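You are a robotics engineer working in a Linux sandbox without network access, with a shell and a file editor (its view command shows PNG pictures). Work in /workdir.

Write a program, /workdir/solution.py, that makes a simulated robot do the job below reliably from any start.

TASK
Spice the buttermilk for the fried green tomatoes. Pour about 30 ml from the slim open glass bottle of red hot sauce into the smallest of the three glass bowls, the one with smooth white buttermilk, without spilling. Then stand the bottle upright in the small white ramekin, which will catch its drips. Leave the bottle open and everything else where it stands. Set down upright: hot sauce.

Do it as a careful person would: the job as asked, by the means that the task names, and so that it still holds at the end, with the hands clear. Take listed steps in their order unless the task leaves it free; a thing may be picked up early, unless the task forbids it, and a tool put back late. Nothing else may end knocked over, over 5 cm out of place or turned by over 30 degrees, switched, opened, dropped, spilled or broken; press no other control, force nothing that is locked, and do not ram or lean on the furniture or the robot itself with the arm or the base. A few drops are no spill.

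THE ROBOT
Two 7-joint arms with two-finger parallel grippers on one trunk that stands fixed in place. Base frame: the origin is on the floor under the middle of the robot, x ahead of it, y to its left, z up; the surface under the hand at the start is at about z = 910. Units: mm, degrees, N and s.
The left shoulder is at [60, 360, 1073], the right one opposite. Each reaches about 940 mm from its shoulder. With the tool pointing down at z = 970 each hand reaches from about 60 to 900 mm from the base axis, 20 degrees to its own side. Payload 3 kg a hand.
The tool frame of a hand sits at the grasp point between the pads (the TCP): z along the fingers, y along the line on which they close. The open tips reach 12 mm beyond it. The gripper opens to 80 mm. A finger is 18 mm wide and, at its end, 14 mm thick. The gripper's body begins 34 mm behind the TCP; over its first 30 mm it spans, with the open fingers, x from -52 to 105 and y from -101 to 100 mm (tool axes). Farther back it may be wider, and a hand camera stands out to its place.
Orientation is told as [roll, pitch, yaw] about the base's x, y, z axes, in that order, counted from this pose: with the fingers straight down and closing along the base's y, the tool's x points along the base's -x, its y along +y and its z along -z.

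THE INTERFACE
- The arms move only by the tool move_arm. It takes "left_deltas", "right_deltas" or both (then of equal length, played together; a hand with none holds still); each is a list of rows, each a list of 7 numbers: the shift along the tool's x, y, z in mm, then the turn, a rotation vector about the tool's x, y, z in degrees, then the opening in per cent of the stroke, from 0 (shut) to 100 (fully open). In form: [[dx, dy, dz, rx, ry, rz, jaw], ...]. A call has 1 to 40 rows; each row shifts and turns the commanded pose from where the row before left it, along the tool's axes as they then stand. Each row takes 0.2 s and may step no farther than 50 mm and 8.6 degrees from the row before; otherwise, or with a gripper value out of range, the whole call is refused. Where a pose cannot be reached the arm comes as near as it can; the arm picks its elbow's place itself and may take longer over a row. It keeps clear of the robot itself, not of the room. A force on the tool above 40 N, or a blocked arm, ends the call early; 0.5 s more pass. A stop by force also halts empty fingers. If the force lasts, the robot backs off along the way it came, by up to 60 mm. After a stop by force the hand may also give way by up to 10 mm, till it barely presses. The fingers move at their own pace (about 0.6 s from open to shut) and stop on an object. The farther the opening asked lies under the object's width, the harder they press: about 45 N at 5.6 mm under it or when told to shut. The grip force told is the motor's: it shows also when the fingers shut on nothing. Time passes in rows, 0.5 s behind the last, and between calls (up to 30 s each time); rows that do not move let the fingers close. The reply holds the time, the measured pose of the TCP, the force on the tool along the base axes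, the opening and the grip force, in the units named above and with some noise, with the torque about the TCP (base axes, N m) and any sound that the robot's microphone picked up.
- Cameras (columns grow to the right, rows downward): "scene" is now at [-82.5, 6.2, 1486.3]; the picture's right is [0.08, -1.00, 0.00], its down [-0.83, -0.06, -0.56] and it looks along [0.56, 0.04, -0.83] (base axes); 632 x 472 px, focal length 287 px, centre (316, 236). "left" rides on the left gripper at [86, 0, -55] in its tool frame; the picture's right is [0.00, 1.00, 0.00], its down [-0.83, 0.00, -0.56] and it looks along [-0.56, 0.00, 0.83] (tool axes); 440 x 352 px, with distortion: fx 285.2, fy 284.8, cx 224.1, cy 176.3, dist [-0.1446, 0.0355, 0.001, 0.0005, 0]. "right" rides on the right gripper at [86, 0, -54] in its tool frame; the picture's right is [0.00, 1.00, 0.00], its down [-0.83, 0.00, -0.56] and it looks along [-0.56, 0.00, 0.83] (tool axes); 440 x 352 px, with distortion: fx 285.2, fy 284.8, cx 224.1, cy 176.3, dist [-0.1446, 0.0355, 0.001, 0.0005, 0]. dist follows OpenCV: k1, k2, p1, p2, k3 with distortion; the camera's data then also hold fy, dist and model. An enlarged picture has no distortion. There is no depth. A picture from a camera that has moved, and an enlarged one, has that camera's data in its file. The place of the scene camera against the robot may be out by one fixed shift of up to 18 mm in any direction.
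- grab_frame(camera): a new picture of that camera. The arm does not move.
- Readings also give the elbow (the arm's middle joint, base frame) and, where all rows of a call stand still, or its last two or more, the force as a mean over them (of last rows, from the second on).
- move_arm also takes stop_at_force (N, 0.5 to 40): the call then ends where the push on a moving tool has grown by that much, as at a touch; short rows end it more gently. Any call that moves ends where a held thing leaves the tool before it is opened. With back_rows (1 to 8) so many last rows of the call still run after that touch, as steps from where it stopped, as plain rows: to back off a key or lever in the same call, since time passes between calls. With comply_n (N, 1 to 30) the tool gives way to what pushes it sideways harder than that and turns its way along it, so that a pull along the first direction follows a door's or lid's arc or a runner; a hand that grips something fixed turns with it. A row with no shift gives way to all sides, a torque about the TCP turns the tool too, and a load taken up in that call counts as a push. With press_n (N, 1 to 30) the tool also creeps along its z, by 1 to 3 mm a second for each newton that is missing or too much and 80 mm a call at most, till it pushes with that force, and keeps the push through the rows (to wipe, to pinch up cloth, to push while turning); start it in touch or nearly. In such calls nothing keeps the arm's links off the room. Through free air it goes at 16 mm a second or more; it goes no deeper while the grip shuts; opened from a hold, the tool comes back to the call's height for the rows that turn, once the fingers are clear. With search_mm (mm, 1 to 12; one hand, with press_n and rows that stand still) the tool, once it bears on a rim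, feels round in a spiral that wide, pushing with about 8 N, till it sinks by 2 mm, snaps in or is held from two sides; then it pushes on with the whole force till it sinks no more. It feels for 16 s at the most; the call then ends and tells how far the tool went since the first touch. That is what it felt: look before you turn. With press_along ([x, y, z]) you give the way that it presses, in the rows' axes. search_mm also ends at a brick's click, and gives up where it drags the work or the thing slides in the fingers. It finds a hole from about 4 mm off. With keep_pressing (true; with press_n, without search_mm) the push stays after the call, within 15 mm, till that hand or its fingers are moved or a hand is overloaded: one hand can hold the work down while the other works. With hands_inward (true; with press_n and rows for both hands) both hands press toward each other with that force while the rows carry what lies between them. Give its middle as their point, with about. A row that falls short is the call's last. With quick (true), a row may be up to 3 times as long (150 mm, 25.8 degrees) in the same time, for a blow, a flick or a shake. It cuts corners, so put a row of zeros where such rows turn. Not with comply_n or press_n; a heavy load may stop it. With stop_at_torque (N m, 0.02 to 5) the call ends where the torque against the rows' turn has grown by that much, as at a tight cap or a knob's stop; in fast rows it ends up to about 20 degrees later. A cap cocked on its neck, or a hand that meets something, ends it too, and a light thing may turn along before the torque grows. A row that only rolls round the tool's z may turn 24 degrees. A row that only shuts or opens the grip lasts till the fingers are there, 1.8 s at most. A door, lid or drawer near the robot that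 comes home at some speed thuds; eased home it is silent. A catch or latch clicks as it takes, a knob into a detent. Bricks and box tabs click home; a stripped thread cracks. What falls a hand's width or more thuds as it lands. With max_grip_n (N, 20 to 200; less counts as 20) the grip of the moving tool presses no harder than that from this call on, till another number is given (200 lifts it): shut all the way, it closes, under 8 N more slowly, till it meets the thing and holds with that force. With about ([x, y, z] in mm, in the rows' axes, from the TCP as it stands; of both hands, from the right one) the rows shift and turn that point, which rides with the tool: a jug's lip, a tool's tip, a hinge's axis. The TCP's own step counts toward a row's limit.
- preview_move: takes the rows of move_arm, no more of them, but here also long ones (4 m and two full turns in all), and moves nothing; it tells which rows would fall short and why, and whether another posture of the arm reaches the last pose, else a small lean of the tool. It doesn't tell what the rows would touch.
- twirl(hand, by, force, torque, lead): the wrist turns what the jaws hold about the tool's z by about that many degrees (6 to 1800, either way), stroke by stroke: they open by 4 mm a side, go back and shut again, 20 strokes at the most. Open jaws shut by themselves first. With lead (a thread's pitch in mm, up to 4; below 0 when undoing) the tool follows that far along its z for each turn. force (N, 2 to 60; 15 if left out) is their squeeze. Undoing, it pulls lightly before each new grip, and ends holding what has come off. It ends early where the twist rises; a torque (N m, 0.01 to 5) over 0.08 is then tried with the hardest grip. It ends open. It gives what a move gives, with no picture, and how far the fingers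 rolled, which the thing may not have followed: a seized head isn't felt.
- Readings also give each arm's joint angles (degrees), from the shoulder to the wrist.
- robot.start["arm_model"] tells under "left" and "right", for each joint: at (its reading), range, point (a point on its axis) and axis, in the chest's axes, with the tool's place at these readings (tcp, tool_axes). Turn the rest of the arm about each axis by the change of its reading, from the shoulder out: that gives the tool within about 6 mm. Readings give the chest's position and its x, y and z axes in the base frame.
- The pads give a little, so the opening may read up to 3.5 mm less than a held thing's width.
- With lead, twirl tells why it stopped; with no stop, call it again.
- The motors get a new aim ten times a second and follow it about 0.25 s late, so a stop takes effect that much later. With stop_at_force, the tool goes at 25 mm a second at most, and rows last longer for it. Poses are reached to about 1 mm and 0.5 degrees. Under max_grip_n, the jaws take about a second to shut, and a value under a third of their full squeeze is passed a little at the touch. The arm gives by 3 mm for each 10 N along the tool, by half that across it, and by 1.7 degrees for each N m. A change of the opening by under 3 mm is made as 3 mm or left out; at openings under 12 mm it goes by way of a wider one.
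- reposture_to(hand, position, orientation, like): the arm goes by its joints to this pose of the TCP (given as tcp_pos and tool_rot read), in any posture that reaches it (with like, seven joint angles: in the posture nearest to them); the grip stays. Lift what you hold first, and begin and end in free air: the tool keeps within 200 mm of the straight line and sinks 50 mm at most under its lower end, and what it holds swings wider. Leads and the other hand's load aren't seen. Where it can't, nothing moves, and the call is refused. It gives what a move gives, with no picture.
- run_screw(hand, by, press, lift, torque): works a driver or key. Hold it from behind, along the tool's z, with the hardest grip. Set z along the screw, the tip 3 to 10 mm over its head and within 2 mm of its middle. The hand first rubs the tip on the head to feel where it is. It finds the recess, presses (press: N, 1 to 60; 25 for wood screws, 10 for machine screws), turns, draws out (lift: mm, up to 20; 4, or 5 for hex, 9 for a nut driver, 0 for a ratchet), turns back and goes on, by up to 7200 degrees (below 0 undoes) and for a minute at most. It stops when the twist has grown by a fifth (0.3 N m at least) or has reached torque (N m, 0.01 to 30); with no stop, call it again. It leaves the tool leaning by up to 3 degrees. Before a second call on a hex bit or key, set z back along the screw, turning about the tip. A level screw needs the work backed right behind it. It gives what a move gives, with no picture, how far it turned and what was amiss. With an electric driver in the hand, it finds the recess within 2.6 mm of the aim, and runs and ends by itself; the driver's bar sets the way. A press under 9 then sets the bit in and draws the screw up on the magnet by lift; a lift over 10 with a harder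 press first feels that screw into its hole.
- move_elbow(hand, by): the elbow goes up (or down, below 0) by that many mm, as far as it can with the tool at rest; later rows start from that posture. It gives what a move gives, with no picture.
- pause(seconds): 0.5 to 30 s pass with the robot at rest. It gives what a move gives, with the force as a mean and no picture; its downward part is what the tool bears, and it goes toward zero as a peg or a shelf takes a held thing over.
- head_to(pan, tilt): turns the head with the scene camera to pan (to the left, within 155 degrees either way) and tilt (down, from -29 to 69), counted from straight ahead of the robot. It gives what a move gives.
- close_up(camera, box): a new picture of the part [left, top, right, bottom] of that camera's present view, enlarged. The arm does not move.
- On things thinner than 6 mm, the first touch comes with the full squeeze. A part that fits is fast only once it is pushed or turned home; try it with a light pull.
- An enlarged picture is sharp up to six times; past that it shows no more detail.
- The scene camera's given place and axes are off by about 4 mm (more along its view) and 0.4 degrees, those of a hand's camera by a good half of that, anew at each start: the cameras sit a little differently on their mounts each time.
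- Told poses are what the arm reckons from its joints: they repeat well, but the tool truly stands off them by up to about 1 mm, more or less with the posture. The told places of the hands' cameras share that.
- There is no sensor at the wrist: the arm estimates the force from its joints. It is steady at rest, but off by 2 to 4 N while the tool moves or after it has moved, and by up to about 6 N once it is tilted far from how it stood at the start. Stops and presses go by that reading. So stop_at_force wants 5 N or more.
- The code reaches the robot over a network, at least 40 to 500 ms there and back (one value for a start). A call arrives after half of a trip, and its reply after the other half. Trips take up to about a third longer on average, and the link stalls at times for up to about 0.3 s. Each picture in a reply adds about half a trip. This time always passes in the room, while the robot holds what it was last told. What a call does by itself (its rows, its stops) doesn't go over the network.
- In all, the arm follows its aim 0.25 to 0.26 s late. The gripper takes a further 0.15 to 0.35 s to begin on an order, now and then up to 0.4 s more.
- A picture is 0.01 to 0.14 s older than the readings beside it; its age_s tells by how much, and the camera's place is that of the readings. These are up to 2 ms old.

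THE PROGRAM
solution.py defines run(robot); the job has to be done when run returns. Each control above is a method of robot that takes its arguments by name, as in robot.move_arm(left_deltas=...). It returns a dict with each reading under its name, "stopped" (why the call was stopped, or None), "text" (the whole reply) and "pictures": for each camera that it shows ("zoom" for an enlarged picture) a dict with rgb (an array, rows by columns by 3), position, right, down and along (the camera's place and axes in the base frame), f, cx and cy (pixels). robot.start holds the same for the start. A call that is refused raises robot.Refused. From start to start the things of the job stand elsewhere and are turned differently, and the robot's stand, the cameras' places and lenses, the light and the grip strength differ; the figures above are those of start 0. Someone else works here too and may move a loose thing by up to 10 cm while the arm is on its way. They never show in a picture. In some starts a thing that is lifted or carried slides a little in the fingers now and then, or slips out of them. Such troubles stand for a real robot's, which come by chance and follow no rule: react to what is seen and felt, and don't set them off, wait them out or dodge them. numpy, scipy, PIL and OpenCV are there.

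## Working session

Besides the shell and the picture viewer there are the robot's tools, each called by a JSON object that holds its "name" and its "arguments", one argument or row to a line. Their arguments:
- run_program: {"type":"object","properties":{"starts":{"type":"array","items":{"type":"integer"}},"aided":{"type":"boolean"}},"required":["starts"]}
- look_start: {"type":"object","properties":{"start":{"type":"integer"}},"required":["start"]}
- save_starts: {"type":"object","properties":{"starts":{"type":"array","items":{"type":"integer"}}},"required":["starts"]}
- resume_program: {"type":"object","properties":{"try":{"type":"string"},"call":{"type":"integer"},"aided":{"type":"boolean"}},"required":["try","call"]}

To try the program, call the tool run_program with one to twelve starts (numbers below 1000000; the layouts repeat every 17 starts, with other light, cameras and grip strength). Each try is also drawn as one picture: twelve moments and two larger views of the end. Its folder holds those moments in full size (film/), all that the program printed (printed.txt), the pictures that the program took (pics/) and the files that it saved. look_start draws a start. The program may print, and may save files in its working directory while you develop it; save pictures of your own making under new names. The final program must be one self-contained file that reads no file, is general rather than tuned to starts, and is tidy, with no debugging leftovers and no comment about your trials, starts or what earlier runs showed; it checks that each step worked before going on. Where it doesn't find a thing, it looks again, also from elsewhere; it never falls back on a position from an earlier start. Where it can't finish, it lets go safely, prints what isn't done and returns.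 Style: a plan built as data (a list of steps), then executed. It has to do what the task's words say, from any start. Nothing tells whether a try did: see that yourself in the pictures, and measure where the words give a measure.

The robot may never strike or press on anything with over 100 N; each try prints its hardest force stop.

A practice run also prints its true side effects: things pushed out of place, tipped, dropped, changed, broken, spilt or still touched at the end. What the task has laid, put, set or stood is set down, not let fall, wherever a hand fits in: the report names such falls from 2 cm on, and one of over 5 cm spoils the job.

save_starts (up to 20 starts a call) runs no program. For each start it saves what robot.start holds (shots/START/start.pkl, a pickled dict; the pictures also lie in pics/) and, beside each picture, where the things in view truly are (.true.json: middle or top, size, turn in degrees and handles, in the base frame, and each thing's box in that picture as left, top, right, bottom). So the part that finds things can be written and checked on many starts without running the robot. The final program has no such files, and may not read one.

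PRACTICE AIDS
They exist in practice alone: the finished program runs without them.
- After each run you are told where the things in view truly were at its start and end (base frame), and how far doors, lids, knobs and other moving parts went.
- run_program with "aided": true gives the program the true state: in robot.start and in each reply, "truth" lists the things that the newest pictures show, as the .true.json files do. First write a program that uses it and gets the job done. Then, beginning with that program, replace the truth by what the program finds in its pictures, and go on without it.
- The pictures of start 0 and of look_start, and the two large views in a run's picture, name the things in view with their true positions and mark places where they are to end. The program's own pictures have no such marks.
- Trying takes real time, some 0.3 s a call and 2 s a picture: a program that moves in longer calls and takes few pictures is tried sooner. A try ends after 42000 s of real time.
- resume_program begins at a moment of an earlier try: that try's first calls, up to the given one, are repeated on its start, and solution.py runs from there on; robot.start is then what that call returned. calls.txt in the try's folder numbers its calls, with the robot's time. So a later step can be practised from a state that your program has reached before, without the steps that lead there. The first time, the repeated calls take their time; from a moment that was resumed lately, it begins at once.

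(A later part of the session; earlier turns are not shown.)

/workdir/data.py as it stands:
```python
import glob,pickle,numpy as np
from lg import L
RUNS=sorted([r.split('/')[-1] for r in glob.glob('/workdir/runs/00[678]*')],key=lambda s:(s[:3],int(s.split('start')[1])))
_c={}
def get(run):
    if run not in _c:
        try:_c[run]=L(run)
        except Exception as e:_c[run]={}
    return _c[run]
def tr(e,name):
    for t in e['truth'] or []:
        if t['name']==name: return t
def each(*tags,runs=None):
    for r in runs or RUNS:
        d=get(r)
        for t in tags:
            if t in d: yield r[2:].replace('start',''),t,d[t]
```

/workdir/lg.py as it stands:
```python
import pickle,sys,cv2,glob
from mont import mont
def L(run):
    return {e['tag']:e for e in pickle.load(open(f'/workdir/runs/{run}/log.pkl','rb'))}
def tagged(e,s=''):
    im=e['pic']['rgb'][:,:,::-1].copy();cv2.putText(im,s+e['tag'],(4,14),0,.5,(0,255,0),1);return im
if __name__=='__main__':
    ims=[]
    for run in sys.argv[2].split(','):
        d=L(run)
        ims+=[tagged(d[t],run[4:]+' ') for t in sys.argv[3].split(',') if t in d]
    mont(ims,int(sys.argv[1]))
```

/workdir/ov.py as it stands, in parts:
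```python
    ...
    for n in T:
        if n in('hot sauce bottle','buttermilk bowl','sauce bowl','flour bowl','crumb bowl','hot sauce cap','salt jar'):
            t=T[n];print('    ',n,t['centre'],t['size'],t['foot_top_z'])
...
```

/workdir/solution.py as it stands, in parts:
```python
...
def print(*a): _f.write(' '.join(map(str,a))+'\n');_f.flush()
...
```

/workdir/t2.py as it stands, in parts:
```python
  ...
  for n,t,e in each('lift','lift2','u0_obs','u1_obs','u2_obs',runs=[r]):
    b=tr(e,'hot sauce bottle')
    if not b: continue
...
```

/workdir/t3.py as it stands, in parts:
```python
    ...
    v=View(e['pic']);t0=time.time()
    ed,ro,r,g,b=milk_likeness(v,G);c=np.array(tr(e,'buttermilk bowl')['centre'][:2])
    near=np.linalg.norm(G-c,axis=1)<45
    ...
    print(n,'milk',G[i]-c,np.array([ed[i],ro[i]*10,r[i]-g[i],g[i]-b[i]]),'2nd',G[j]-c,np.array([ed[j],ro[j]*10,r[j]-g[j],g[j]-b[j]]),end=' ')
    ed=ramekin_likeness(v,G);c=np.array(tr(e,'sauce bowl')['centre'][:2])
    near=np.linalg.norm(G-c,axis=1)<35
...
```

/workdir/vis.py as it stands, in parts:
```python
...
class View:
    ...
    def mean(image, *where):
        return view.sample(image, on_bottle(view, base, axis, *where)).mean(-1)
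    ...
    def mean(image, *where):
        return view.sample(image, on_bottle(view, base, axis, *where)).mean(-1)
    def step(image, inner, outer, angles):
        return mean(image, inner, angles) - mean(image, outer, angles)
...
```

Create /workdir/sol.py:
```python
"""Pour about 30 ml of hot sauce into the buttermilk and stand the bottle in the ramekin.

The left hand works. The right hand holds its camera over the counter, from where it sees the
bowls, the ramekin, how the bottle sits in the fingers and how much sauce is left in it. The
sauce is poured in portions, and the level is read between them.

Units are mm, degrees, N and ml; places are in the robot's base frame.
"""
import itertools
from collections import namedtuple

import cv2
import numpy as np
from scipy.spatial.transform import Rotation

DOSE, DOSE_TOLERANCE = 30.0, 2.5
FIRST_PORTION = 20.0

COUNTER = 910.0
WORK_AREA = np.array([450.0, 0.0]), (300, 500)  # middle and half sides
UP = np.array([0.0, 0.0, 1.0])

# The bottle; heights count from its base.
BOTTLE_RADIUS, BOTTLE_LENGTH, SHOULDER = 20.5, 171.0, 97.0
LABEL_PAPER, LABEL_YELLOW = (27.0, 88.0), (32.0, 83.0)
BORE_HEIGHTS = (3, 96, 100, 147, 161, 171)
BORE_RADII = (18.6, 18.6, 18.2, 7.7, 6.3, 6.3)
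RESTING_HEAD = 2.3  # the thick sauce all but stops running when it stands this far over the lip

# The vessels; heights count from the counter.
Bowl = namedtuple('Bowl', 'content_radius content_height rim_radius rim_height')
BOWLS = {'buttermilk': Bowl(76.0, 37.0, 86.0, 78.0), 'crumbs': Bowl(84.5, 27.0, 100.0, 92.0)}
RAMEKIN_RADIUS, RAMEKIN_HEIGHT, RAMEKIN_FLOOR = 42.5, 45.0, 8.0

# The grip: how high on the bottle the TCP is, how far ahead of it the bottle's axis runs,
# and how far the bottle leans forward in the fingers.
Grip = namedtuple('Grip', 'height out lean')
GOOD_GRIP = Grip(70.0, -2.0, 0.0)
GRIP_PITCH = 10.0
JAW_OPEN, PAD_HALF_WIDTH = 76.0, 9.0
SIDE_POSTURE = [75, -15, 0, 150, -75, 85, -35]
CARRY_HEIGHT, HOVER_HEIGHT = 102.0, 170.0
TOUCH_FORCE = 6.0
MOST_GRIPS, MOST_PORTIONS = 6, 7

# The watching camera: its place from the buttermilk, other places to look from, and its mount.
WATCH_POST = np.array([90.0, -250.0, 445.0])
OTHER_POSTS = ((-20, -110, 20), (90, 60, 50), (110, -60, -40))
CAMERA_MOUNT = np.array([86.0, 0.0, -54.0])
HEAD_VIEWS = ((0, 50), (20, 50), (-20, 50), (0, 38), (0, 62))


class Trouble(Exception):
    """The job cannot go on as planned."""


class Slipped(Trouble):
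    """The bottle no longer sits well in the fingers."""


# ---------------------------------------------------------------- geometry

TOOL_DOWN = np.diag([-1.0, 1.0, -1.0])


def unit(v):
    return v / np.linalg.norm(v, axis=-1, keepdims=True)


def distance(a, b):
    return np.linalg.norm(np.subtract(a, b), axis=-1)


def ramp(x, zero, one):
    return np.clip((x - zero) / (one - zero), 0, 1)


def grid(*axes):
    return np.stack(np.meshgrid(*axes, indexing='ij'), -1).reshape(-1, len(axes)).astype(float)


def above(xy, height):
    """The point or points this high over the counter."""
    xy = np.asarray(xy, float)
    return np.concatenate([xy, np.broadcast_to(COUNTER + height, xy.shape[:-1])[..., None]], -1)


def facing(yaw, pitch=0.0):
    """Axes whose z points toward `yaw`, `pitch` below the level, and whose x is on top."""
    yaw, pitch = np.radians([yaw, pitch])
    ahead = np.array([np.cos(yaw), np.sin(yaw), 0.0])
    x = np.sin(pitch) * ahead + np.cos(pitch) * UP
    z = np.cos(pitch) * ahead - np.sin(pitch) * UP
    return np.column_stack([x, np.cross(z, x), z])


def tool_pose(base, yaw, grip, tilt=0.0):
    """The tool pose that has the bottle's base at `base`, tilted toward `yaw`."""
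    axis, _, ahead = facing(yaw, tilt).T
    return base + grip.height * axis - grip.out * ahead, facing(yaw, GRIP_PITCH + tilt - grip.lean)


def bottle_pose(pose, grips):
    """The bottle's base and axis for each of the grips, with the tool at `pose`."""
    tcp, tool = pose
    height, out, lean = np.atleast_2d(grips).T[:, :, None]
    angle = np.radians(GRIP_PITCH - lean)
    axis = np.cos(angle) * tool[:, 0] - np.sin(angle) * tool[:, 2]
    return tcp + out * np.cross(axis, tool[:, 1]) - height * axis, axis


def drawn_back(pose, back, up=0.0):
    """The pose moved level against the way the fingers point, and up."""
    tcp, tool = pose
    return tcp - back * unit(np.cross(UP, tool[:, 1])) + up * UP, tool


def hand_clearance(spot, yaw, bowls):
    """The least gap, seen from above, between the bowls and a hand that reaches in to `spot`."""
    fingers = grid(np.arange(-30, 15, 4), (-44, 44))
    body = grid(np.arange(-150, -31, 6.5), np.linspace(-100, 100, 21))
    _, side, ahead = facing(yaw).T
    outline = spot + np.vstack([fingers, body]) @ np.array([ahead[:2], side[:2]])
    return min(distance(outline, xy).min() - BOWLS[name].rim_radius for name, xy in bowls.items())


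def pouring_pose(bowl, tilt, grip):
    """The tool pose at this tilt: the mouth comes over the bowl, and all stays over the rim."""
    axis = facing(0, tilt)[:, 0]
    short = 105 * max(0.0, 1 - tilt / 50) + 5
    height = (BOWLS['buttermilk'].rim_height + 12 + 12 * max(0.0, 1 - tilt / 50)
              + BOTTLE_LENGTH * max(axis[2], 0.0) + BOTTLE_RADIUS * axis[0])
    mouth = above(bowl - [short, 0], height)
    return tool_pose(mouth - BOTTLE_LENGTH * axis, 0, grip._replace(lean=0.0), tilt)


# ---------------------------------------------------------------- sauce

SLICE = 0.25
SLICE_HEIGHTS = np.arange(BORE_HEIGHTS[0], BOTTLE_LENGTH, SLICE) + SLICE / 2
SLICE_RADII = np.interp(SLICE_HEIGHTS, BORE_HEIGHTS, BORE_RADII)


def volume_below(level):
    """How much the upright bottle holds up to this level."""
    return float(np.pi * (SLICE_RADII[SLICE_HEIGHTS < level] ** 2).sum() * SLICE / 1000)


def tilt_keeping(volume, head=RESTING_HEAD):
    """The tilt at which the bottle keeps this much, with the sauce `head` over the lip."""
    tilts = np.arange(95.0, 40.0, -0.1)
    angle = np.radians(tilts)[:, None]
    depth = ((BOTTLE_LENGTH - SLICE_HEIGHTS) * np.cos(angle) + head) / np.sin(angle) - BORE_RADII[-1]
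    c = np.clip(depth / SLICE_RADII, -1, 1)
    wet = SLICE_RADII ** 2 * (np.pi / 2 + np.arcsin(c) + c * np.sqrt(1 - c * c))
    return float(np.interp(volume, wet.sum(1) * SLICE / 1000, tilts))


# ---------------------------------------------------------------- seeing

class View:
    """A picture with its camera and the colour maps that the finders use."""

    def __init__(self, picture):
        self.camera = picture
        self.position = np.array(picture['position'], float)
        self.axes = np.array([picture['right'], picture['down'], picture['along']], float)
        rgb = cv2.GaussianBlur(np.asarray(picture['rgb'], np.float32), (0, 0), 0.7)
        self.light = np.log(rgb + 6)
        r, g, b = cv2.split(rgb)
        rg, gb = cv2.split(-np.diff(self.light))
        self.is_yellow = ramp(gb, 0.4, 0.8) * ramp(rg, -0.08, 0.05) * ramp(rg, 0.62, 0.42)
        self.is_red = ramp(rg, 0.3, 0.7) * ramp(rg - gb, -0.15, 0.2)
        self.yellow = np.maximum(g - 1.3 * b, 0)
        self.red = np.maximum(r - 1.35 * g, 0)

    def project(self, points):
        camera = self.camera
        x, y, z = np.moveaxis((points - self.position) @ self.axes.T, -1, 0)
        x, y = x / np.maximum(z, 1), y / np.maximum(z, 1)
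        if camera.get('dist') is not None:
            k1, k2, p1, p2, k3 = camera['dist']
            s = np.minimum(x * x + y * y, 2)
            gain = 1 + s * (k1 + s * (k2 + s * k3))
            x, y = (x * gain + 2 * p1 * x * y + p2 * (s + 2 * x * x),
                    y * gain + p1 * (s + 2 * y * y) + 2 * p2 * x * y)
        return camera['cx'] + camera['f'] * x, camera['cy'] + camera.get('fy', camera['f']) * y

    def sample(self, image, points):
        """The image's values where the points show; zero outside the picture."""
        u, v = (np.resize(a - 0.5, (a.size // 1024 + 1, 1024)).astype(np.float32)
                for a in self.project(points))
        values = cv2.remap(image, u, v, cv2.INTER_LINEAR).reshape(-1, *image.shape[2:])
        return values[:points.size // 3].reshape(points.shape[:-1] + image.shape[2:])

    def box_round(self, point, radius):
        """The box, of the picture's own shape, that shows all within `radius` of the point."""
        size = np.array(self.light.shape[1::-1])
        half = size * min(0.5, radius * self.camera['f'] / distance(point, self.position) / size[1])
        middle = np.clip(self.project(point), half, size - half)
        return [int(round(a)) for a in (*(middle - half), *(middle + half))]


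def climb(score, start, steps, rounds):
    """A pattern search with halving steps; `score` takes the tries and the present scale."""
    best = np.array(start, float)
    offsets = grid(*[(0, -1, 1, -2, 2)] * len(best))
    for scale in 0.5 ** np.arange(rounds):
        for _ in range(4):
            tries = best + offsets * steps * scale
            i = np.argmax(score(tries, scale))
            best = tries[i]
            if np.abs(offsets[i]).max() < 2:
                break
    return best


def places_round(near, span, step):
    return near + grid(*[np.arange(-half, half + 1, step) for half in span])


def on_bottle(view, image, pose, heights, angles, radius=BOTTLE_RADIUS):
    """The image on rings round bottles of these poses; angle 0 faces the camera."""
    base, axis = np.broadcast_arrays(np.atleast_2d(pose[0]), pose[1])
    across = unit(np.cross(axis, view.position - base))
    h, a = grid(heights, np.radians(angles)).T
    r = np.repeat(np.broadcast_to(radius, len(heights)), len(angles))
    rings = np.column_stack([r * np.cos(a), r * np.sin(a), h])
    return view.sample(image, base[:, None] + rings @ np.stack([np.cross(across, axis), across, axis], 1))


def bottle_likeness(view, pose):
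    """From 0 to 1: a yellow label between red sauce, and neither colour beside it."""
    label = on_bottle(view, view.is_yellow, pose, (37, 47, 57, 67, 77), (-60, -35, -12, 12, 35, 60))
    sauce = on_bottle(view, view.is_red, pose, (10, 18, 93, 97), (-35, 0, 35))
    beside = on_bottle(view, view.is_yellow + view.is_red, pose, (15, 40, 57, 75, 95), (-90, 90), 29)
    return np.sqrt(label.mean(1) * sauce.mean(1)) * (1 - beside.mean(1))


def bottle_edges(view, pose, reach):
    """How well the edges of the label and of the sauce lie where the pose has them."""
    def ends(image, low, high, inward):
        arc = np.linspace(-70, 70, 15)
        inside = on_bottle(view, image, pose, (low + inward, high - inward), arc)
        return (inside - on_bottle(view, image, pose, (low - inward, high + inward), arc)).mean(1)

    def flanks(image, heights, radius):
        inside = on_bottle(view, image, pose, heights, (-85, 85), radius - reach)
        return (inside - on_bottle(view, image, pose, heights, (-85, 85), radius + reach)).mean(1)

    return (ends(view.yellow, *LABEL_YELLOW, reach)
            + flanks(view.yellow, np.linspace(35, 80, 12), BOTTLE_RADIUS)
            + 0.5 * ends(view.red, *LABEL_PAPER, -reach)
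            + 0.3 * flanks(view.red, (8, 13, 18, 23, 91, 94), BORE_RADII[0]))


def find_bottle(view, near, span, floor=0.0):
    """Where the bottle stands upright, or None."""
    places = places_round(near, span, 5)
    best = places[np.argmax(bottle_likeness(view, (above(places, floor), UP)))]
    best = climb(lambda xy, scale: bottle_edges(view, (above(xy, floor), UP), max(5 * scale, 1.5)),
                 best, 2.0, 4)
    return best if bottle_likeness(view, (above(best, floor), UP))[0] > 0.2 else None


def find_grip(view, pose):
    """How the bottle sits between the fingers of the tool at `pose`, or None."""
    grips = grid(np.arange(46, 160, 4), np.arange(-16, 17, 4), np.arange(-20, 21, 5))
    best = grips[np.argmax(bottle_likeness(view, bottle_pose(pose, grips)))]
    best = climb(lambda g, scale: bottle_edges(view, bottle_pose(pose, g), max(4 * scale, 1.2)),
                 best, np.array([1.5, 1.5, 2.0]), 4)
    return best if bottle_likeness(view, bottle_pose(pose, best))[0] > 0.35 else None


def find_level(view, pose):
    """The level in the upright bottle, from the far edge of the sauce's surface, or None."""
    levels = np.arange(45, 155, 0.25)
    bore = np.interp(levels, BORE_HEIGHTS, BORE_RADII)
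    under, over = (on_bottle(view, view.red, pose, levels + shift, np.linspace(125, 235, 23), bore)
                   .reshape(len(levels), -1) for shift in (-1.5, 1.5))
    edge = np.sort(under - over, 1)[:, 3:-6].mean(1)
    best = np.argmax(edge)
    rival = edge[np.abs(levels - levels[best]) > 4].max()
    return levels[best] if edge[best] > max(1.5 * rival, 6) else None


def on_circles(view, image, centres, height, radii, count):
    """The image on level circles round the centres: by centre, radius and angle."""
    r, a = grid(radii, np.arange(count) * 2 * np.pi / count).T
    points = np.atleast_2d(centres)[:, None] + np.column_stack([r * np.cos(a), r * np.sin(a)])
    return view.sample(image, above(points, height)).reshape(-1, len(radii), count, *image.shape[2:])


def content_likeness(view, centres, bowl):
    """From 0 to 1: a smooth, pale disc of the size of this bowl's content."""
    radii = bowl.content_radius + np.array([-5, 5])
    inner, outer = on_circles(view, view.light[..., 0], centres, bowl.content_height, radii, 36).swapaxes(0, 1)
    edge = (np.clip(inner - outer, -0.2, 0.4) * (outer > 0)).mean(1) / 0.4
    face = on_circles(view, view.light[..., 0], centres, bowl.content_height, (25, 45, 62), 24)
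    return edge * ramp(np.median(np.abs(np.diff(face)), (1, 2)), 0.06, 0.03)


def content_tint(view, centre):
    """How far from white toward yellow the content of the bowl at `centre` is."""
    face = on_circles(view, view.light, centre, 30, (15, 30, 45), 24)
    return np.median(face[..., 1] - face[..., 2])


def ramekin_likeness(view, centres):
    """From 0 to 1: a thin, bright rim of the ramekin's size."""
    radii = RAMEKIN_RADIUS + np.array([-5.5, 0, 5.5])
    inner, rim, outer = on_circles(view, view.light[..., 2], centres, RAMEKIN_HEIGHT, radii, 36).swapaxes(0, 1)
    return np.clip(rim - np.maximum(inner, outer), -0.05, 0.15).mean(1) / 0.15


def find_round(likeness, places, least):
    best = places[np.argmax(likeness(places))]
    best = climb(lambda xy, scale: likeness(xy), best, 1.5, 2)
    return best if likeness(best)[0] > least else None


def find_bowl(view, near, span, name, taken=None):
    """Where this bowl stands, apart from the bowl at `taken`, or None."""
    places = places_round(near, span, 5)
    if taken is not None:
        places = places[distance(places, taken) > 150]
    return find_round(lambda xy: content_likeness(view, xy, BOWLS[name]), places, 0.45)


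def find_ramekin(view, near, span):
    return find_round(lambda xy: ramekin_likeness(view, xy), places_round(near, span, 3), 0.35)


# ---------------------------------------------------------------- moving

class Hand:
    """One arm, moved through poses (TCP and tool axes) in the base frame."""

    def __init__(self, robot, side):
        self.robot, self.side = robot, side
        self.reading = robot.start
        self.jaw = 100.0

    @property
    def pose(self):
        turn = Rotation.from_euler('xyz', self.reading[self.side + '_tool_rot'], degrees=True)
        return np.array(self.reading[self.side + '_tcp_pos'], float), turn.as_matrix() @ TOOL_DOWN

    @property
    def held_width(self):
        """The width of what the fingers press on; 0 if they hold nothing."""
        width = self.reading[self.side + '_gripper_width']
        return width if width > 8 and self.reading[self.side + '_grasp_force'] > 8 else 0.0

    def is_at(self, pose):
        tcp, tool = self.pose
        turn = np.degrees(Rotation.from_matrix(tool.T @ pose[1]).magnitude())
        return distance(tcp, pose[0]) < 5 and turn < 2.5

    def rows(self, poses, step, turn):
        rows = []
        for (start, tool), (end, end_tool) in zip([self.pose, *poses], poses):
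            spin = Rotation.from_matrix(tool.T @ end_tool).as_rotvec()
            count = int(np.ceil(max(1, distance(start, end) / step, np.degrees(np.linalg.norm(spin)) / turn)))
            for i in range(count):
                axes = tool @ Rotation.from_rotvec(spin * i / count).as_matrix()
                rows.append([*(axes.T @ (end - start) / count).tolist(),
                             *np.degrees(spin / count).tolist(), self.jaw])
        return rows

    def can_reach(self, poses):
        reply = self.robot.preview_move(**{self.side + '_deltas': self.rows(poses, 150, 30)})
        return 'every row is in reach' in reply['text']

    def play(self, rows, **options):
        """Runs the rows; tells why they were stopped, or None."""
        for i in range(0, len(rows), 40):
            self.reading = self.robot.move_arm(**{self.side + '_deltas': rows[i:i + 40]}, **options)
            if self.reading['stopped']:
                return self.reading['stopped']
        return None

    def move(self, poses, step=20.0, turn=6.0, **options):
        return self.play(self.rows(poses, step, turn), **options)

    def go(self, poses, step=20.0, turn=6.0):
        """Moves through the poses and makes sure of having reached the last."""
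        stopped = self.move(poses, step, turn)
        if not stopped and not self.is_at(poses[-1]):
            stopped = self.move(poses[-1:], step, turn)
        if stopped or not self.is_at(poses[-1]):
            raise Trouble(f'the {self.side} hand did not get to its place ({stopped or "out of reach"})')

    def set_jaw(self, opening):
        self.jaw = opening
        self.play([[0, 0, 0, 0, 0, 0, opening]] * 3)

    def reposture(self, pose, like):
        angles = Rotation.from_matrix(pose[1] @ TOOL_DOWN).as_euler('xyz', degrees=True)
        self.reading = self.robot.reposture_to(hand=self.side, position=pose[0].tolist(),
                                               orientation=angles.tolist(), like=like)


# ---------------------------------------------------------------- the job

class Job:
    """The steps of the job and what has been found out so far."""

    def __init__(self, robot):
        self.robot = robot
        self.worker, self.watcher = Hand(robot, 'left'), Hand(robot, 'right')
        self.places = {}
        self.watched = None  # the watcher's whole view, while it stands still
        self.pick_yaw = None
        self.grip = GOOD_GRIP
        self.grip_error = np.zeros(3)  # what the watcher makes of a grip that is known
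        self.tilt_error = 0.0  # how much more tilt the sauce needs than was reckoned
        self.full, self.poured = None, 0.0

    # Looking

    def picture(self, camera):
        return View(self.robot.grab_frame(camera=camera)['pictures'][camera])

    def watch(self, point, radius):
        """The watcher's enlarged view of what is round the point."""
        box = self.watched.box_round(point, radius)
        return View(self.robot.close_up(camera='right', box=box)['pictures']['zoom'])

    def post_watcher(self, shift=(0, 0, 0)):
        tool = facing(-55, 93)
        camera = above(self.places['buttermilk'], 0) + WATCH_POST + shift
        pose = camera - tool @ CAMERA_MOUNT, tool
        if self.watched is None or distance(self.watcher.pose[0], pose[0]) > 20:
            self.watcher.move([pose], step=30, turn=8)
            self.watched = self.picture('right')

    def find(self, name, view, near, span):
        if name == 'bottle':
            return find_bottle(view, near, span)
        if name == 'ramekin':
            return find_ramekin(view, near, span)
        return find_bowl(view, near, span, name, self.places.get('crumbs' if name == 'buttermilk' else 'buttermilk'))

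    def glance(self, name, near=None):
        """One close look where the thing should be; its place, or None if it is not there."""
        near = self.places[name] if near is None else near
        view = self.watch(above(near, 55), 125 if name in BOWLS else 100)
        return self.find(name, view, near, (35, 35))

    def locate(self, name):
        """Finds the thing afresh: where it was, then anywhere in view, then from other places."""
        place = self.glance(name) if name in self.places else None
        for shift in ((0, 0, 0), *OTHER_POSTS):
            if place is not None:
                break
            self.post_watcher(shift)
            rough = self.find(name, self.picture('right'), *WORK_AREA)
            place = None if rough is None else self.glance(name, rough)
        if place is not None:
            self.places[name] = place
        self.post_watcher()
        if place is None:
            raise Trouble(f'the {name} is not to be seen')
        return place

    def see_grip(self):
        """The watcher's view of the bottle in the fingers, and the grip as it shows there."""
        view = self.watch(self.worker.pose[0], 95)
        return view, find_grip(view, self.worker.pose)

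    # Holding

    def feel_grip(self):
        if abs(self.worker.held_width - (2 * BOTTLE_RADIUS - 1.5)) > 2.5:
            raise Slipped('the bottle has slipped in the fingers')

    def check_grip(self):
        """Feels and sees that the pads are still on the bottle's straight part; notes how."""
        self.feel_grip()
        view, seen = self.see_grip()
        if seen is None:
            raise Slipped('the bottle is not seen in the fingers')
        self.grip = Grip(*(seen - self.grip_error))
        if self.grip.height > SHOULDER - PAD_HALF_WIDTH or self.grip.out > 5 or abs(self.grip.lean) > 6:
            raise Slipped('the bottle has slid in the fingers')
        return view, bottle_pose(self.worker.pose, seen)

    def carry(self, poses, **pace):
        try:
            self.worker.go(poses, **pace)
        finally:
            self.feel_grip()

    def clear_yaw(self, spot, usual, path):
        """The yaw to reach in to `spot` with: clear of the bowls, and with `path` in reach."""
        bowls = {name: self.places[name] for name in BOWLS if name in self.places}
        gaps = {yaw: hand_clearance(spot, yaw, bowls) for yaw in range(usual - 51, usual + 52, 3)}
        for yaw in sorted(gaps, key=lambda yaw: abs(yaw - usual) / 10 - min(gaps[yaw], 15)):
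            if gaps[yaw] > -8 and self.worker.can_reach(path(yaw)):
                return yaw
        raise Trouble('no way in is both clear and in reach')

    def lower_until_touch(self, floor):
        """Lowers the bottle gently; tells whether it has come to bear on something."""
        tcp, tool = self.worker.pose
        lowest = above(tcp[:2], floor + GOOD_GRIP.height - 12), tool
        return bool(self.worker.move([lowest], step=2.5, stop_at_force=TOUCH_FORCE))

    def release(self):
        self.worker.set_jaw(JAW_OPEN)
        self.worker.move([drawn_back(self.worker.pose, 70)], step=12)

    # Steps

    def survey(self):
        """Tells the buttermilk from the crumbs by size and colour, with the head's camera."""
        for pan, tilt in HEAD_VIEWS:
            self.robot.head_to(pan=pan, tilt=tilt)
            view = self.picture('scene')
            milk = find_bowl(view, *WORK_AREA, 'buttermilk')
            crumbs = None if milk is None else find_bowl(view, *WORK_AREA, 'crumbs', milk)
            if crumbs is not None and content_tint(view, milk) < content_tint(view, crumbs):
                self.places.update(buttermilk=milk, crumbs=crumbs)
                return
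        raise Trouble('the buttermilk is not to be seen')

    def take_post(self):
        self.post_watcher()
        for name in ('buttermilk', 'crumbs', 'ramekin', 'bottle'):
            self.locate(name)

    def turn_sideways(self):
        """Brings the working hand behind the bottle and high above it, fingers nearly level."""
        for yaw in (20, 35, 5, 50):
            pose = drawn_back(tool_pose(above(self.places['bottle'], 0), yaw, GOOD_GRIP), 100, HOVER_HEIGHT)
            try:
                self.worker.reposture(pose, SIDE_POSTURE)
            except self.robot.Refused:
                continue
            if self.worker.is_at(pose):
                return
        raise Trouble('the bottle is out of reach')

    def reach_round_bottle(self):
        """Brings the open fingers round the bottle; tells whether it stayed where it was seen."""
        spot = self.locate('bottle')

        def behind(yaw, back, up=0.0):
            return drawn_back(tool_pose(above(spot, 0), yaw, GOOD_GRIP), back, up)

        def way_down(yaw):
            tcp, tool = self.worker.pose
            hover = behind(yaw, 100, HOVER_HEIGHT)
            return [(np.append(tcp[:2], hover[0][2]), tool), hover, behind(yaw, 100, 10)]

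        yaw = self.clear_yaw(spot, 20, lambda yaw: [*way_down(yaw), behind(yaw, 0), behind(yaw, 0, CARRY_HEIGHT)])
        self.worker.jaw = JAW_OPEN
        self.worker.go(way_down(yaw), step=30)
        for back, leeway in ((50, 20), (0, 8)):
            seen = find_bottle(self.picture('left'), spot, (35, 35))
            if seen is None or distance(seen, spot) > leeway:
                return False
            spot = seen
            self.worker.go([behind(yaw, 50), behind(yaw, back)], step=12)
        self.places['bottle'], self.pick_yaw = spot, yaw
        _, seen = self.see_grip()
        if seen is None or np.any(np.abs(seen - GOOD_GRIP) > 13):
            return False
        self.grip_error = (seen - GOOD_GRIP) * [1, 1, 0]
        return True

    def take_bottle(self):
        for _ in range(5):
            if self.reach_round_bottle():
                self.worker.set_jaw(0.0)
                self.grip, self.tilt_error = GOOD_GRIP, 0.0
                self.feel_grip()
                return
            self.worker.move([drawn_back(self.worker.pose, 60)], step=12)
        raise Trouble('the fingers did not get round the bottle')

    def lift_bottle(self):
        self.carry([drawn_back(self.worker.pose, 0, CARRY_HEIGHT)], step=6)
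        self.check_grip()

    def measure_sauce(self):
        """Holds the bottle upright beside the buttermilk and reads how much is in it."""
        for nearer, higher in ((0, 0), (50, 0), (25, 40)):
            tcp, tool = pouring_pose(self.places['buttermilk'], 0, self.grip)
            self.carry([(tcp + [0, -nearer, higher], tool)])
            self.robot.pause(seconds=1)
            level = find_level(*self.check_grip())
            if level is not None:
                return volume_below(level)
        raise Trouble('the level of the sauce is not to be seen')

    def pour_at(self, tilt, content):
        """Tips the bottle to this tilt for a while; tells whether the bowl was there for it."""
        bowl = self.places['buttermilk']
        brink = min(tilt - 8, tilt_keeping(content, head=0) - 4)

        def poses(tilts):
            return [pouring_pose(bowl, t, self.grip) for t in tilts]

        try:
            self.carry(poses(np.linspace(0, brink, 15)), step=25)
            seen = self.glance('buttermilk')
            if seen is None or distance(seen, bowl) > 12:
                return False
            there_and_back = [*np.linspace(brink, tilt, 12)[1:], *[tilt] * 24, *np.linspace(tilt, brink, 5)[1:]]
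            self.carry(poses(there_and_back), step=25)
            return True
        finally:
            tilted = np.degrees(np.arctan2(-self.worker.pose[1][2, 2], self.worker.pose[1][2, 0])) - GRIP_PITCH
            self.worker.move(poses(np.linspace(tilted, 0, 15)[1:]), step=25)

    def pour(self, dose):
        """Pours in portions, each reckoned from the level and from what the last one gave."""
        self.locate('buttermilk')
        content = self.measure_sauce()
        self.full = self.full or content
        for _ in range(MOST_PORTIONS):
            self.poured = self.full - content
            if self.poured > dose - DOSE_TOLERANCE:
                return
            aim = self.full - (FIRST_PORTION if self.poured < FIRST_PORTION / 2 else dose)
            tilt, lean = tilt_keeping(aim) + self.tilt_error, self.grip.lean
            tipped = self.pour_at(tilt, content)
            self.locate('buttermilk')
            before, content = content, self.measure_sauce()
            if tipped:
                ran = before - content > 1.5
                self.tilt_error = tilt - tilt_keeping(content) + (0.0 if ran else 0.5)
            if self.grip.lean > lean + 1:
                self.tilt_error -= self.grip.lean - lean
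        raise Trouble('the sauce does not run as it should')

    def stand_in_ramekin(self):
        for _ in range(4):
            spot = self.locate('ramekin')

            def over(yaw, height):
                return tool_pose(above(spot, height), yaw, self.grip)

            def way_in(yaw):
                return [over(yaw, CARRY_HEIGHT), over(yaw, RAMEKIN_FLOOR), drawn_back(over(yaw, RAMEKIN_FLOOR), 50)]

            yaw = self.clear_yaw(spot, -12, way_in)
            self.carry([over(yaw, CARRY_HEIGHT)])
            self.check_grip()
            self.carry([over(yaw, RAMEKIN_HEIGHT + 25)], step=10)
            seen = self.glance('ramekin')
            if seen is not None and distance(seen, spot) < 6 and self.lower_until_touch(RAMEKIN_FLOOR):
                self.check_grip()
                base, _ = bottle_pose(self.worker.pose, self.grip)
                if distance(base[0], above(spot, RAMEKIN_FLOOR)) < 15:
                    self.release()
                    return
            self.carry([over(yaw, CARRY_HEIGHT)], step=10)
            self.carry([pouring_pose(self.places['buttermilk'], 0, self.grip)])
        raise Trouble('the bottle did not come to stand in the ramekin')

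    def withdraw(self):
        self.worker.move([drawn_back(self.worker.pose, 10, HOVER_HEIGHT)])

    def check_standing(self):
        spot = self.places['ramekin']
        for shift in ((0, 0, 0), *OTHER_POSTS):
            self.post_watcher(shift)
            seen = find_bottle(self.watch(above(spot, 70), 100), spot, (35, 35), RAMEKIN_FLOOR)
            if seen is not None and distance(seen, spot) < RAMEKIN_RADIUS - BOTTLE_RADIUS:
                return
        raise Trouble('the bottle is not seen upright in the ramekin')

    def put_back(self):
        """Sets the bottle down where it stood, if it is still held, and lets go."""
        if self.worker.held_width:
            tcp, tool = self.worker.pose
            home, home_tool = tool_pose(above(self.places['bottle'], 0), self.pick_yaw, GOOD_GRIP)
            if distance(tcp[:2], home[:2]) > 10:
                high = CARRY_HEIGHT + BOTTLE_LENGTH - 40
                self.worker.move([(above(tcp[:2], high), tool), (above(home[:2], high), home_tool)], step=15)
            for _ in range(2):
                if self.worker.held_width:
                    self.lower_until_touch(0.0)
        self.release()


# ---------------------------------------------------------------- the plan

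Step = namedtuple('Step', 'goal action arguments', defaults=[()])

PICK_UP = [
    Step('grip the bottle', Job.take_bottle),
    Step('lift the bottle', Job.lift_bottle),
]
PLAN = [
    Step('find the buttermilk', Job.survey),
    Step('find the bottle and the ramekin', Job.take_post),
    Step('bring the hand behind the bottle', Job.turn_sideways),
    *PICK_UP,
    Step(f'pour {DOSE:.0f} ml into the buttermilk', Job.pour, (DOSE,)),
    Step('stand the bottle in the ramekin', Job.stand_in_ramekin),
    Step('take the hand away', Job.withdraw),
    Step('see that the bottle stands upright in the ramekin', Job.check_standing),
]
GRIP_ANEW = [Step('set the bottle down for a new grip', Job.put_back), *PICK_UP]


def give_up(job, steps, reason):
    print(f'Stopped: {reason}. About {job.poured:.0f} ml are poured.')
    print('Not done: ' + '; '.join(step.goal for step in steps) + '.')
    if job.worker.jaw == 0:
        job.put_back()
        job.withdraw()


def run(robot):
    job, steps, grips = Job(robot), list(PLAN), itertools.count(1)
    while steps:
        try:
            steps[0].action(job, *steps[0].arguments)
            steps.pop(0)
        except (Trouble, robot.Refused) as trouble:
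            if not isinstance(trouble, Slipped) or next(grips) >= MOST_GRIPS:
                give_up(job, steps, trouble)
                return
            print(f'Gripping anew: {trouble}.')
            steps = GRIP_ANEW + [step for step in steps if step not in GRIP_ANEW]
    print(f'Done: about {job.poured:.0f} ml poured, and the bottle stands in the ramekin.')
```

```text
New file created successfully at /workdir/sol.py
```

```bash
cd /workdir && cat > t4.py <<'E'
from data import *
import sol,time
from sol import *
np.set_printoptions(precision=1,suppress=True,linewidth=220)
def err(p,e,n):
    o=tr(e,n)
    return None if p is None else (p-o['centre'][:2] if o else p)
def lk(f,p): return None if p is None else round(float(f(p)[0]),2)
for r in RUNS[2:]:
    d=get(r);print(r[2:].replace('start',''),end=' ')
    for tag in ('scene','obs0'):
        e=d[tag];v=View(e['pic']);t0=time.time()
        m=find_bowl(v,*WORK_AREA,'buttermilk');c=find_bowl(v,*WORK_AREA,'crumbs',m)
        print(tag,err(m,e,'buttermilk bowl'),lk(lambda p:content_likeness(v,p,BOWLS['buttermilk']),m),err(c,e,'crumb bowl'),lk(lambda p:content_likeness(v,p,BOWLS['crumbs']),c),'tint %.2f %.2f'%(content_tint(v,m),content_tint(v,c)),end=' ')
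    p=find_ramekin(v,*WORK_AREA);print('ram',err(p,e,'sauce bowl'),lk(lambda p:ramekin_likeness(v,p),p),end=' ')
    for tag in ('obs3','ram1'):
        e=d[tag];v=View(e['pic']);q=find_ramekin(v,p,(35,35));print(None if q is None else q-p,lk(lambda p:ramekin_likeness(v,p),q),end=' ')
    g=find_grip(v,e['left']);print('grip',g,lk(lambda g:bottle_likeness(v,bottle_pose(e['left'],g)),g),end=' ')
    e=d['end'];v=View(e['pic']);q=find_bottle(v,p,(35,35),8.);print('end',err(q,e,'hot sauce bottle'),lk(lambda q:bottle_likeness(v,(above(q,8),UP)),q),end=' ')
    e=d['p0_obs'];v=View(e['pic']);q=find_bowl(v,m,(35,35),'buttermilk');print('p0',None if q is None else q-m,lk(lambda p:content_likeness(v,p,BOWLS['buttermilk']),q))
print([(v,round(tilt_keeping(v),1),round(tilt_keeping(v,0),1)) for v in (131,128,120,110,99,91,81,70,60)])
for y in range(8,30,3): print(y,round(hand_clearance(np.array([332,125.]),y,{'buttermilk':np.array([428,21.]),'crumbs':np.array([429,216.])}),1),end='; ')
E
python3 t4.py
```

```text
7_1 scene [15.5 -3.2] 0.75 [18.8  7. ] 0.76 tint 0.00 0.13 obs0 [-1.5  1.8] 0.93 [-0.5  1.8] 0.9 tint 0.08 0.19 ram [1.2 3.2] 0.88 [-0.5  0.2] 0.75 [-2.  -1.2] 0.75 grip [72.8  4.4 -0.5] 0.69 end [-2.8  2.8] 0.55 p0 [2.2 1.5] 0.9
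7_3 scene [15.5  2.8] 0.7 [18.2 10.5] 0.65 tint 0.06 0.14 obs0 [ 2.  -2.5] 0.92 [ 1.8 -3.2] 0.85 tint 0.06 0.16 ram [ 5.2 -1.2] 0.83 [0.2 0.2] 0.87 [-2.8  0.2] 0.87 grip None None end None None p0 [ 0.8 -0.8] 0.86
7_5 scene [20.5  2.5] 0.8 [24.5  9. ] 0.6 tint 0.04 0.17 obs0 [ 4.2 -1. ] 0.89 [ 4.5 -1.8] 0.81 tint 0.00 0.18 ram [6.5 0.2] 0.91 [ 0.2 -0.5] 0.7 [ 0.2 -2. ] 0.77 grip [87.6  6.6 -4.8] 0.68 end [ 4.  -0.5] 0.33 p0 [-0.8  0. ] 0.67
7_6 scene [20.   8.2] 0.81 [20.2 11.8] 0.65 tint 0.07 0.19 obs0 [ 4.2 -2.5] 0.92 [ 6.  -2.5] 0.85 tint 0.10 0.20 ram [ 6.8 -0.2] 0.86 [-2.  1.] 0.8 [-2.  -0.5] 0.8 grip [78.4  7.9 -1.8] 0.67 end [1.8 0.5] 0.62 p0 [2.2 1.5] 0.86
7_7 scene [-0.2 -2.5] 0.79 [-0.5  2.5] 0.67 tint 0.02 0.13 obs0 [ 0.5 -0.2] 0.91 [0.2 2.5] 0.85 tint 0.03 0.14 ram [2.2 2. ] 0.9 [ 0.2 -1.2] 0.76 [-1.2 -2. ] 0.75 grip [90.7 -4.6 -3.8] 0.57 end [-1.   0.5] 0.38 p0 [1.5 1.5] 0.84
7_8 scene [-0.2 11. ] 0.82 [ 5.2 14. ] 0.68 tint 0.00 0.10 obs0 [1.2 1.8] 0.94 [2.5 1.8] 0.87 tint 0.05 0.15 ram [2.2 5.2] 0.88 [ 1.8 -1.2] 0.78 [-0.5 -0.5] 0.74 grip [45.9 21.1  1.8] 0.52 end [1. 4.] 0.4 p0 [1.5 1.5] 0.86
8_9 scene [-0.2  4.8] 0.81 [ 3.  11.2] 0.68 tint 0.00 0.11 obs0 [-1.5  6.2] 0.92 [-0.5  5.5] 0.85 tint 0.08 0.18 ram [0.5 6.8] 0.87 [-0.5  1. ] 0.82 [ 0.2 -1.2] 0.81 grip [42.8 19.2  2.2] 0.61 end [-1.5  6.5] 0.63 p0 [-0.8 -2.2] 0.87
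8_10 scene [14.  -9.8] 0.78 [18.  -3.2] 0.7 tint 0.07 0.18 obs0 [ 1.2 -3.2] 0.92 [ 1.8 -3.2] 0.86 tint 0.08 0.19 ram [3.2 0. ] 0.92 [ 1.  -0.5] 0.72 [-1.2 -1.2] 0.75 grip [ 95.2 -10.8  -4.2] 0.66 end [ 1.  -1.2] 0.46 p0 [2.2 1.5] 0.91
8_11 scene [19.8  1.8] 0.8 [21.   9.8] 0.69 tint 0.06 0.17 obs0 [ 2. -1.] 0.92 [ 2.5 -1. ] 0.84 tint 0.10 0.20 ram [4.5 2.2] 0.91 [ 1.  -1.2] 0.72 [-1.2 -1.2] 0.72 grip [66.9  4.6 -1.2] 0.66 end [1.8 0.5] 0.55 p0 [2.2 0.8] 0.89
8_12 scene [20.5  9.8] 0.81 [23.  18.2] 0.71 tint 0.08 0.19 obs0 [5.5 1. ] 0.92 [6.8 2.5] 0.87 tint 0.13 0.23 ram [5.5 1.5] 0.95 [-0.5 -0.5] 0.67 [1. 1.] 0.71 grip [59.6  8.4 -1.2] 0.64 end [3.2 1.5] 0.5 p0 [0. 0.] 0.88
8_13 scene [-3.  -7.5] 0.84 [ 1.8 -2.5] 0.72 tint 0.02 0.13 obs0 [ 2.  -2.5] 0.93 [ 4.  -3.2] 0.88 tint -0.02 0.09 ram [6. 0.] 0.88 [-0.5  0.2] 0.74 [-1.2  0.2] 0.75 grip [75.4  0.3 -2.2] 0.61 end [1.8 0. ] 0.47 p0 [1.5 1.5] 0.9
8_14 scene [14.   4.8] 0.8 [16.8  9.8] 0.69 tint 0.04 0.16 obs0 [ 0.5 -0.2] 0.93 [ 1. -1.] 0.87 tint 0.09 0.20 ram [3.  1.2] 0.89 [ 1.8 -0.5] 0.8 [-0.5 -0.5] 0.82 grip [71.8  1.6 -2. ] 0.73 end [0.2 0.5] 0.63 p0 [0.8 0. ] 0.91
8_15 scene [31.2  6.2] 0.79 [31. 16.] 0.6 tint 0.09 0.20 obs0 [ 3.5 -1. ] 0.93 [3.8 0.5] 0.85 tint 0.07 0.20 ram [ 5.8 -0.8] 0.87 [0.2 0.2] 0.71 [-2.8  1. ] 0.73 grip [75.3  1.1 -2.5] 0.66 end [ 1.2 -0.2] 0.6 p0 [ 0.8 -0.8] 0.87
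8_16 scene [11.2  9. ] 0.82 [16.8 11.8] 0.69 tint 0.08 0.20 obs0 [1.2 3.2] 0.92 [1. 4.] 0.85 tint 0.09 0.20 ram [4.5 2.2] 0.86 [-1.2  1. ] 0.75 [-2.   0.2] 0.75 grip [54.3  9.4 -0.2] 0.66 end [0.8 3. ] 0.61 p0 [2.2 2.2] 0.87
8_20 scene [ 8.5 -2.5] 0.79 [11.8  7.5] 0.66 tint 0.05 0.16 obs0 [-3.8  3.2] 0.92 [-3.2  4.8] 0.87 tint 0.07 0.18 ram [-2.2  5.5] 0.87 [-0.5 -0.5] 0.78 [-1.2 -1.2] 0.76 grip [74.1  2.9 -0.2] 0.7 end [-5.8  4. ] 0.65 p0 [1.5 0. ] 0.86
8_37 scene [20.5 -4.5] 0.8 [22.5 -0.2] 0.74 tint 0.08 0.18 obs0 [ 0.5 -4.8] 0.93 [ 0.2 -6. ] 0.85 tint 0.13 0.24 ram [ 3.  -2.8] 0.9 [-0.5 -0.5] 0.73 [-2.  -1.2] 0.81 grip [104.3 -12.1  -4.2] 0.78 end [ 0.8 -3.8] 0.63 p0 [1.5 3. ] 0.84
[(131, 74.3, 71.1), (128, 76.6, 74.1), (120, 80.0, 78.0), (110, 82.2, 80.6), (99, 83.8, 82.4), (91, 84.8, 83.5), (81, 86.1, 84.7), (70, 87.3, 86.0), (60, 88.5, 87.2)]
8 0.2; 11 2.2; 14 4.2; 17 6.4; 20 6.8; 23 1.3; 26 -4.2; 29 -9.6; 
```

```bash
cd /workdir && python3 - <<'E'
s=open('sol.py').read()
def rep(a,b):
    global s
    assert s.count(a)==1,(s.count(a),a)
    s=s.replace(a,b)
rep('''        _, seen = self.see_grip()
        if seen is None or np.any(np.abs(seen - GOOD_GRIP) > 13):
            return False
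        self.grip_error = (seen - GOOD_GRIP) * [1, 1, 0]
        return True
''','''        view, seen = self.see_grip()
        if seen is None or bottle_likeness(view, (above(spot, 0), UP))[0] < 0.2:
            return False
        self.grip_error = np.clip(seen - GOOD_GRIP, -8, 8) * [1, 1, 0]
        return True
''')
rep('''        self.carry([drawn_back(self.worker.pose, 0, CARRY_HEIGHT)], step=6)
        self.check_grip()

    def measure_sauce(self):
        """Holds the bottle upright beside the buttermilk and reads how much is in it."""
        for nearer, higher in ((0, 0), (50, 0), (25, 40)):
            tcp, tool = pouring_pose(self.places['buttermilk'], 0, self.grip)
            self.carry([(tcp + [0, -nearer, higher], tool)])
            self.robot.pause(seconds=1)
            level = find_level(*self.check_grip())
''','''        self.carry([drawn_back(self.worker.pose, 0, CARRY_HEIGHT)], step=6)

    def measure_sauce(self):
        """Reads how much is in the bottle."""
        for shift in ((0, 0, 0), (0, -50, 0), (0, -25, 40)):
            level = find_level(*self.show_bottle(shift))
''')
rep('''    def check_grip(self):
        """Feels and sees that the pads are still on the bottle's straight part; notes how."""
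        self.feel_grip()
''','''    def show_bottle(self, shift=(0, 0, 0)):
        """Holds the bottle upright and still beside the buttermilk, and checks how it is held.

        Gives the watcher's view of it and its pose in that view.
        """
        tcp, tool = pouring_pose(self.places['buttermilk'], 0, self.grip)
        self.carry([(tcp + shift, tool)])
        self.worker.reading = self.robot.pause(seconds=1)
        self.feel_grip()
''')
rep('''        for _ in range(4):
            spot = self.locate('ramekin')

            def over(yaw, height):
                return tool_pose(above(spot, height), yaw, self.grip)

            def way_in(yaw):
                return [over(yaw, CARRY_HEIGHT), over(yaw, RAMEKIN_FLOOR), drawn_back(over(yaw, RAMEKIN_FLOOR), 50)]

            yaw = self.clear_yaw(spot, -12, way_in)
            self.carry([over(yaw, CARRY_HEIGHT)])
            self.check_grip()
            self.carry([over(yaw, RAMEKIN_HEIGHT + 25)], step=10)
            seen = self.glance('ramekin')
            if seen is not None and distance(seen, spot) < 6 and self.lower_until_touch(RAMEKIN_FLOOR):
                self.check_grip()
                base, _ = bottle_pose(self.worker.pose, self.grip)
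                if distance(base[0], above(spot, RAMEKIN_FLOOR)) < 15:
                    self.release()
                    return
            self.carry([over(yaw, CARRY_HEIGHT)], step=10)
            self.carry([pouring_pose(self.places['buttermilk'], 0, self.grip)])
        raise Trouble('the bottle did not come to stand in the ramekin')
''','''        def over(yaw, height):
            return tool_pose(above(spot, height), yaw, self.grip)

        def way_in(yaw):
            return [over(yaw, CARRY_HEIGHT), over(yaw, RAMEKIN_FLOOR), drawn_back(over(yaw, RAMEKIN_FLOOR), 50)]

        for _ in range(4):
            self.show_bottle()
            spot = self.locate('ramekin')
            yaw = self.clear_yaw(spot, -12, way_in)
            self.carry([over(yaw, CARRY_HEIGHT), over(yaw, RAMEKIN_HEIGHT + 35)], step=15)
            seen = self.glance('ramekin')
            if seen is not None and distance(seen, spot) < 6 and self.lower_until_touch(RAMEKIN_FLOOR):
                too_high = self.worker.pose[0][2] - over(yaw, RAMEKIN_FLOOR)[0][2]
                if too_high < 25 and self.is_in_ramekin():
                    self.release()
                    return
            self.carry([over(yaw, CARRY_HEIGHT)], step=10)
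        raise Trouble('the bottle did not come to stand in the ramekin')
''')
rep('''        spot = self.places['ramekin']
        for shift in ((0, 0, 0), *OTHER_POSTS):
            self.post_watcher(shift)
            seen = find_bottle(self.watch(above(spot, 70), 100), spot, (35, 35), RAMEKIN_FLOOR)
            if seen is not None and distance(seen, spot) < RAMEKIN_RADIUS - BOTTLE_RADIUS:
                return
''','''        for shift in ((0, 0, 0), *OTHER_POSTS):
            self.post_watcher(shift)
            if self.is_in_ramekin():
                return
''')
rep('''    # Holding
''','''    def is_in_ramekin(self):
        """Whether one view shows the ramekin's rim and the bottle upright on its floor."""
        near = self.places['ramekin']
        view = self.watch(above(near, 70), 100)
        ramekin, bottle = find_ramekin(view, near, (35, 35)), find_bottle(view, near, (35, 35), RAMEKIN_FLOOR)
        return ramekin is not None and bottle is not None and distance(ramekin, bottle) < 17

    # Holding
''')
rep("    if job.worker.jaw == 0:\n","    if job.worker.jaw == 0 or job.worker.pose[0][2] < COUNTER + BOTTLE_LENGTH:\n")
open('sol.py','w').write(s)
E
cat > dev_tail.py <<'E'


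# ---- development recorder (not part of the final program)
import pickle as _pk, traceback as _tb
_LOG=[];_F=open('log.txt','w')
def _p(*a): _F.write(' '.join(map(str,a))+'\n');_F.flush()
np.set_printoptions(precision=1,suppress=True,linewidth=220)
class _Rec:
    def __init__(s,r): s._r=r;s.start=r.start;s.Refused=r.Refused
    def __getattr__(s,n):
        def f(**kw):
            r=getattr(s._r,n)(**kw)
            _LOG.append((n,kw,r))
            h='right' if 'right_deltas' in kw else 'left'
            if n in('move_arm','reposture_to','pause'): _p(len(_LOG)-1,n,r['t'],h,len(kw.get(h+'_deltas',[])),r[h+'_tcp_pos'],r[h+'_tool_rot'],'w',r[h+'_gripper_width'],r[h+'_grasp_force'],'F',r[h+'_force'],r['stopped'] or '')
            elif n=='preview_move': _p(len(_LOG)-1,n,r['text'][:160].replace('\n',' '))
            else: _p(len(_LOG)-1,n,kw)
            return r
        return f
def _wrap(name,owner=None):
    g=getattr(owner,name) if owner else globals()[name]
    def f(*a,**k):
        r=g(*a,**k);_p('    ',name,[x for x in a if isinstance(x,(str,float,int))],'->',r,*([a[0].grip,'terr %.2f'%a[0].tilt_error] if name=='measure_sauce' else []));return r
    if owner: setattr(owner,name,f)
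    else: globals()[name]=f
for _n in('find_bottle','find_grip','find_level','find_bowl','find_ramekin'): _wrap(_n)
for _n in('clear_yaw','measure_sauce','pour_at'): _wrap(_n,Job)
_run=run
def run(robot):
    try: _run(_Rec(robot))
    finally: _pk.dump(_LOG,open('log.pkl','wb'))
E
cat sol.py dev_tail.py > solution.py && python3 -c "import ast;ast.parse(open('solution.py').read())"; df -h /workdir | tail -1; du -sh runs
```

```text
/dev/vda        252G  1.9G   80G   3% /
437M	runs
```

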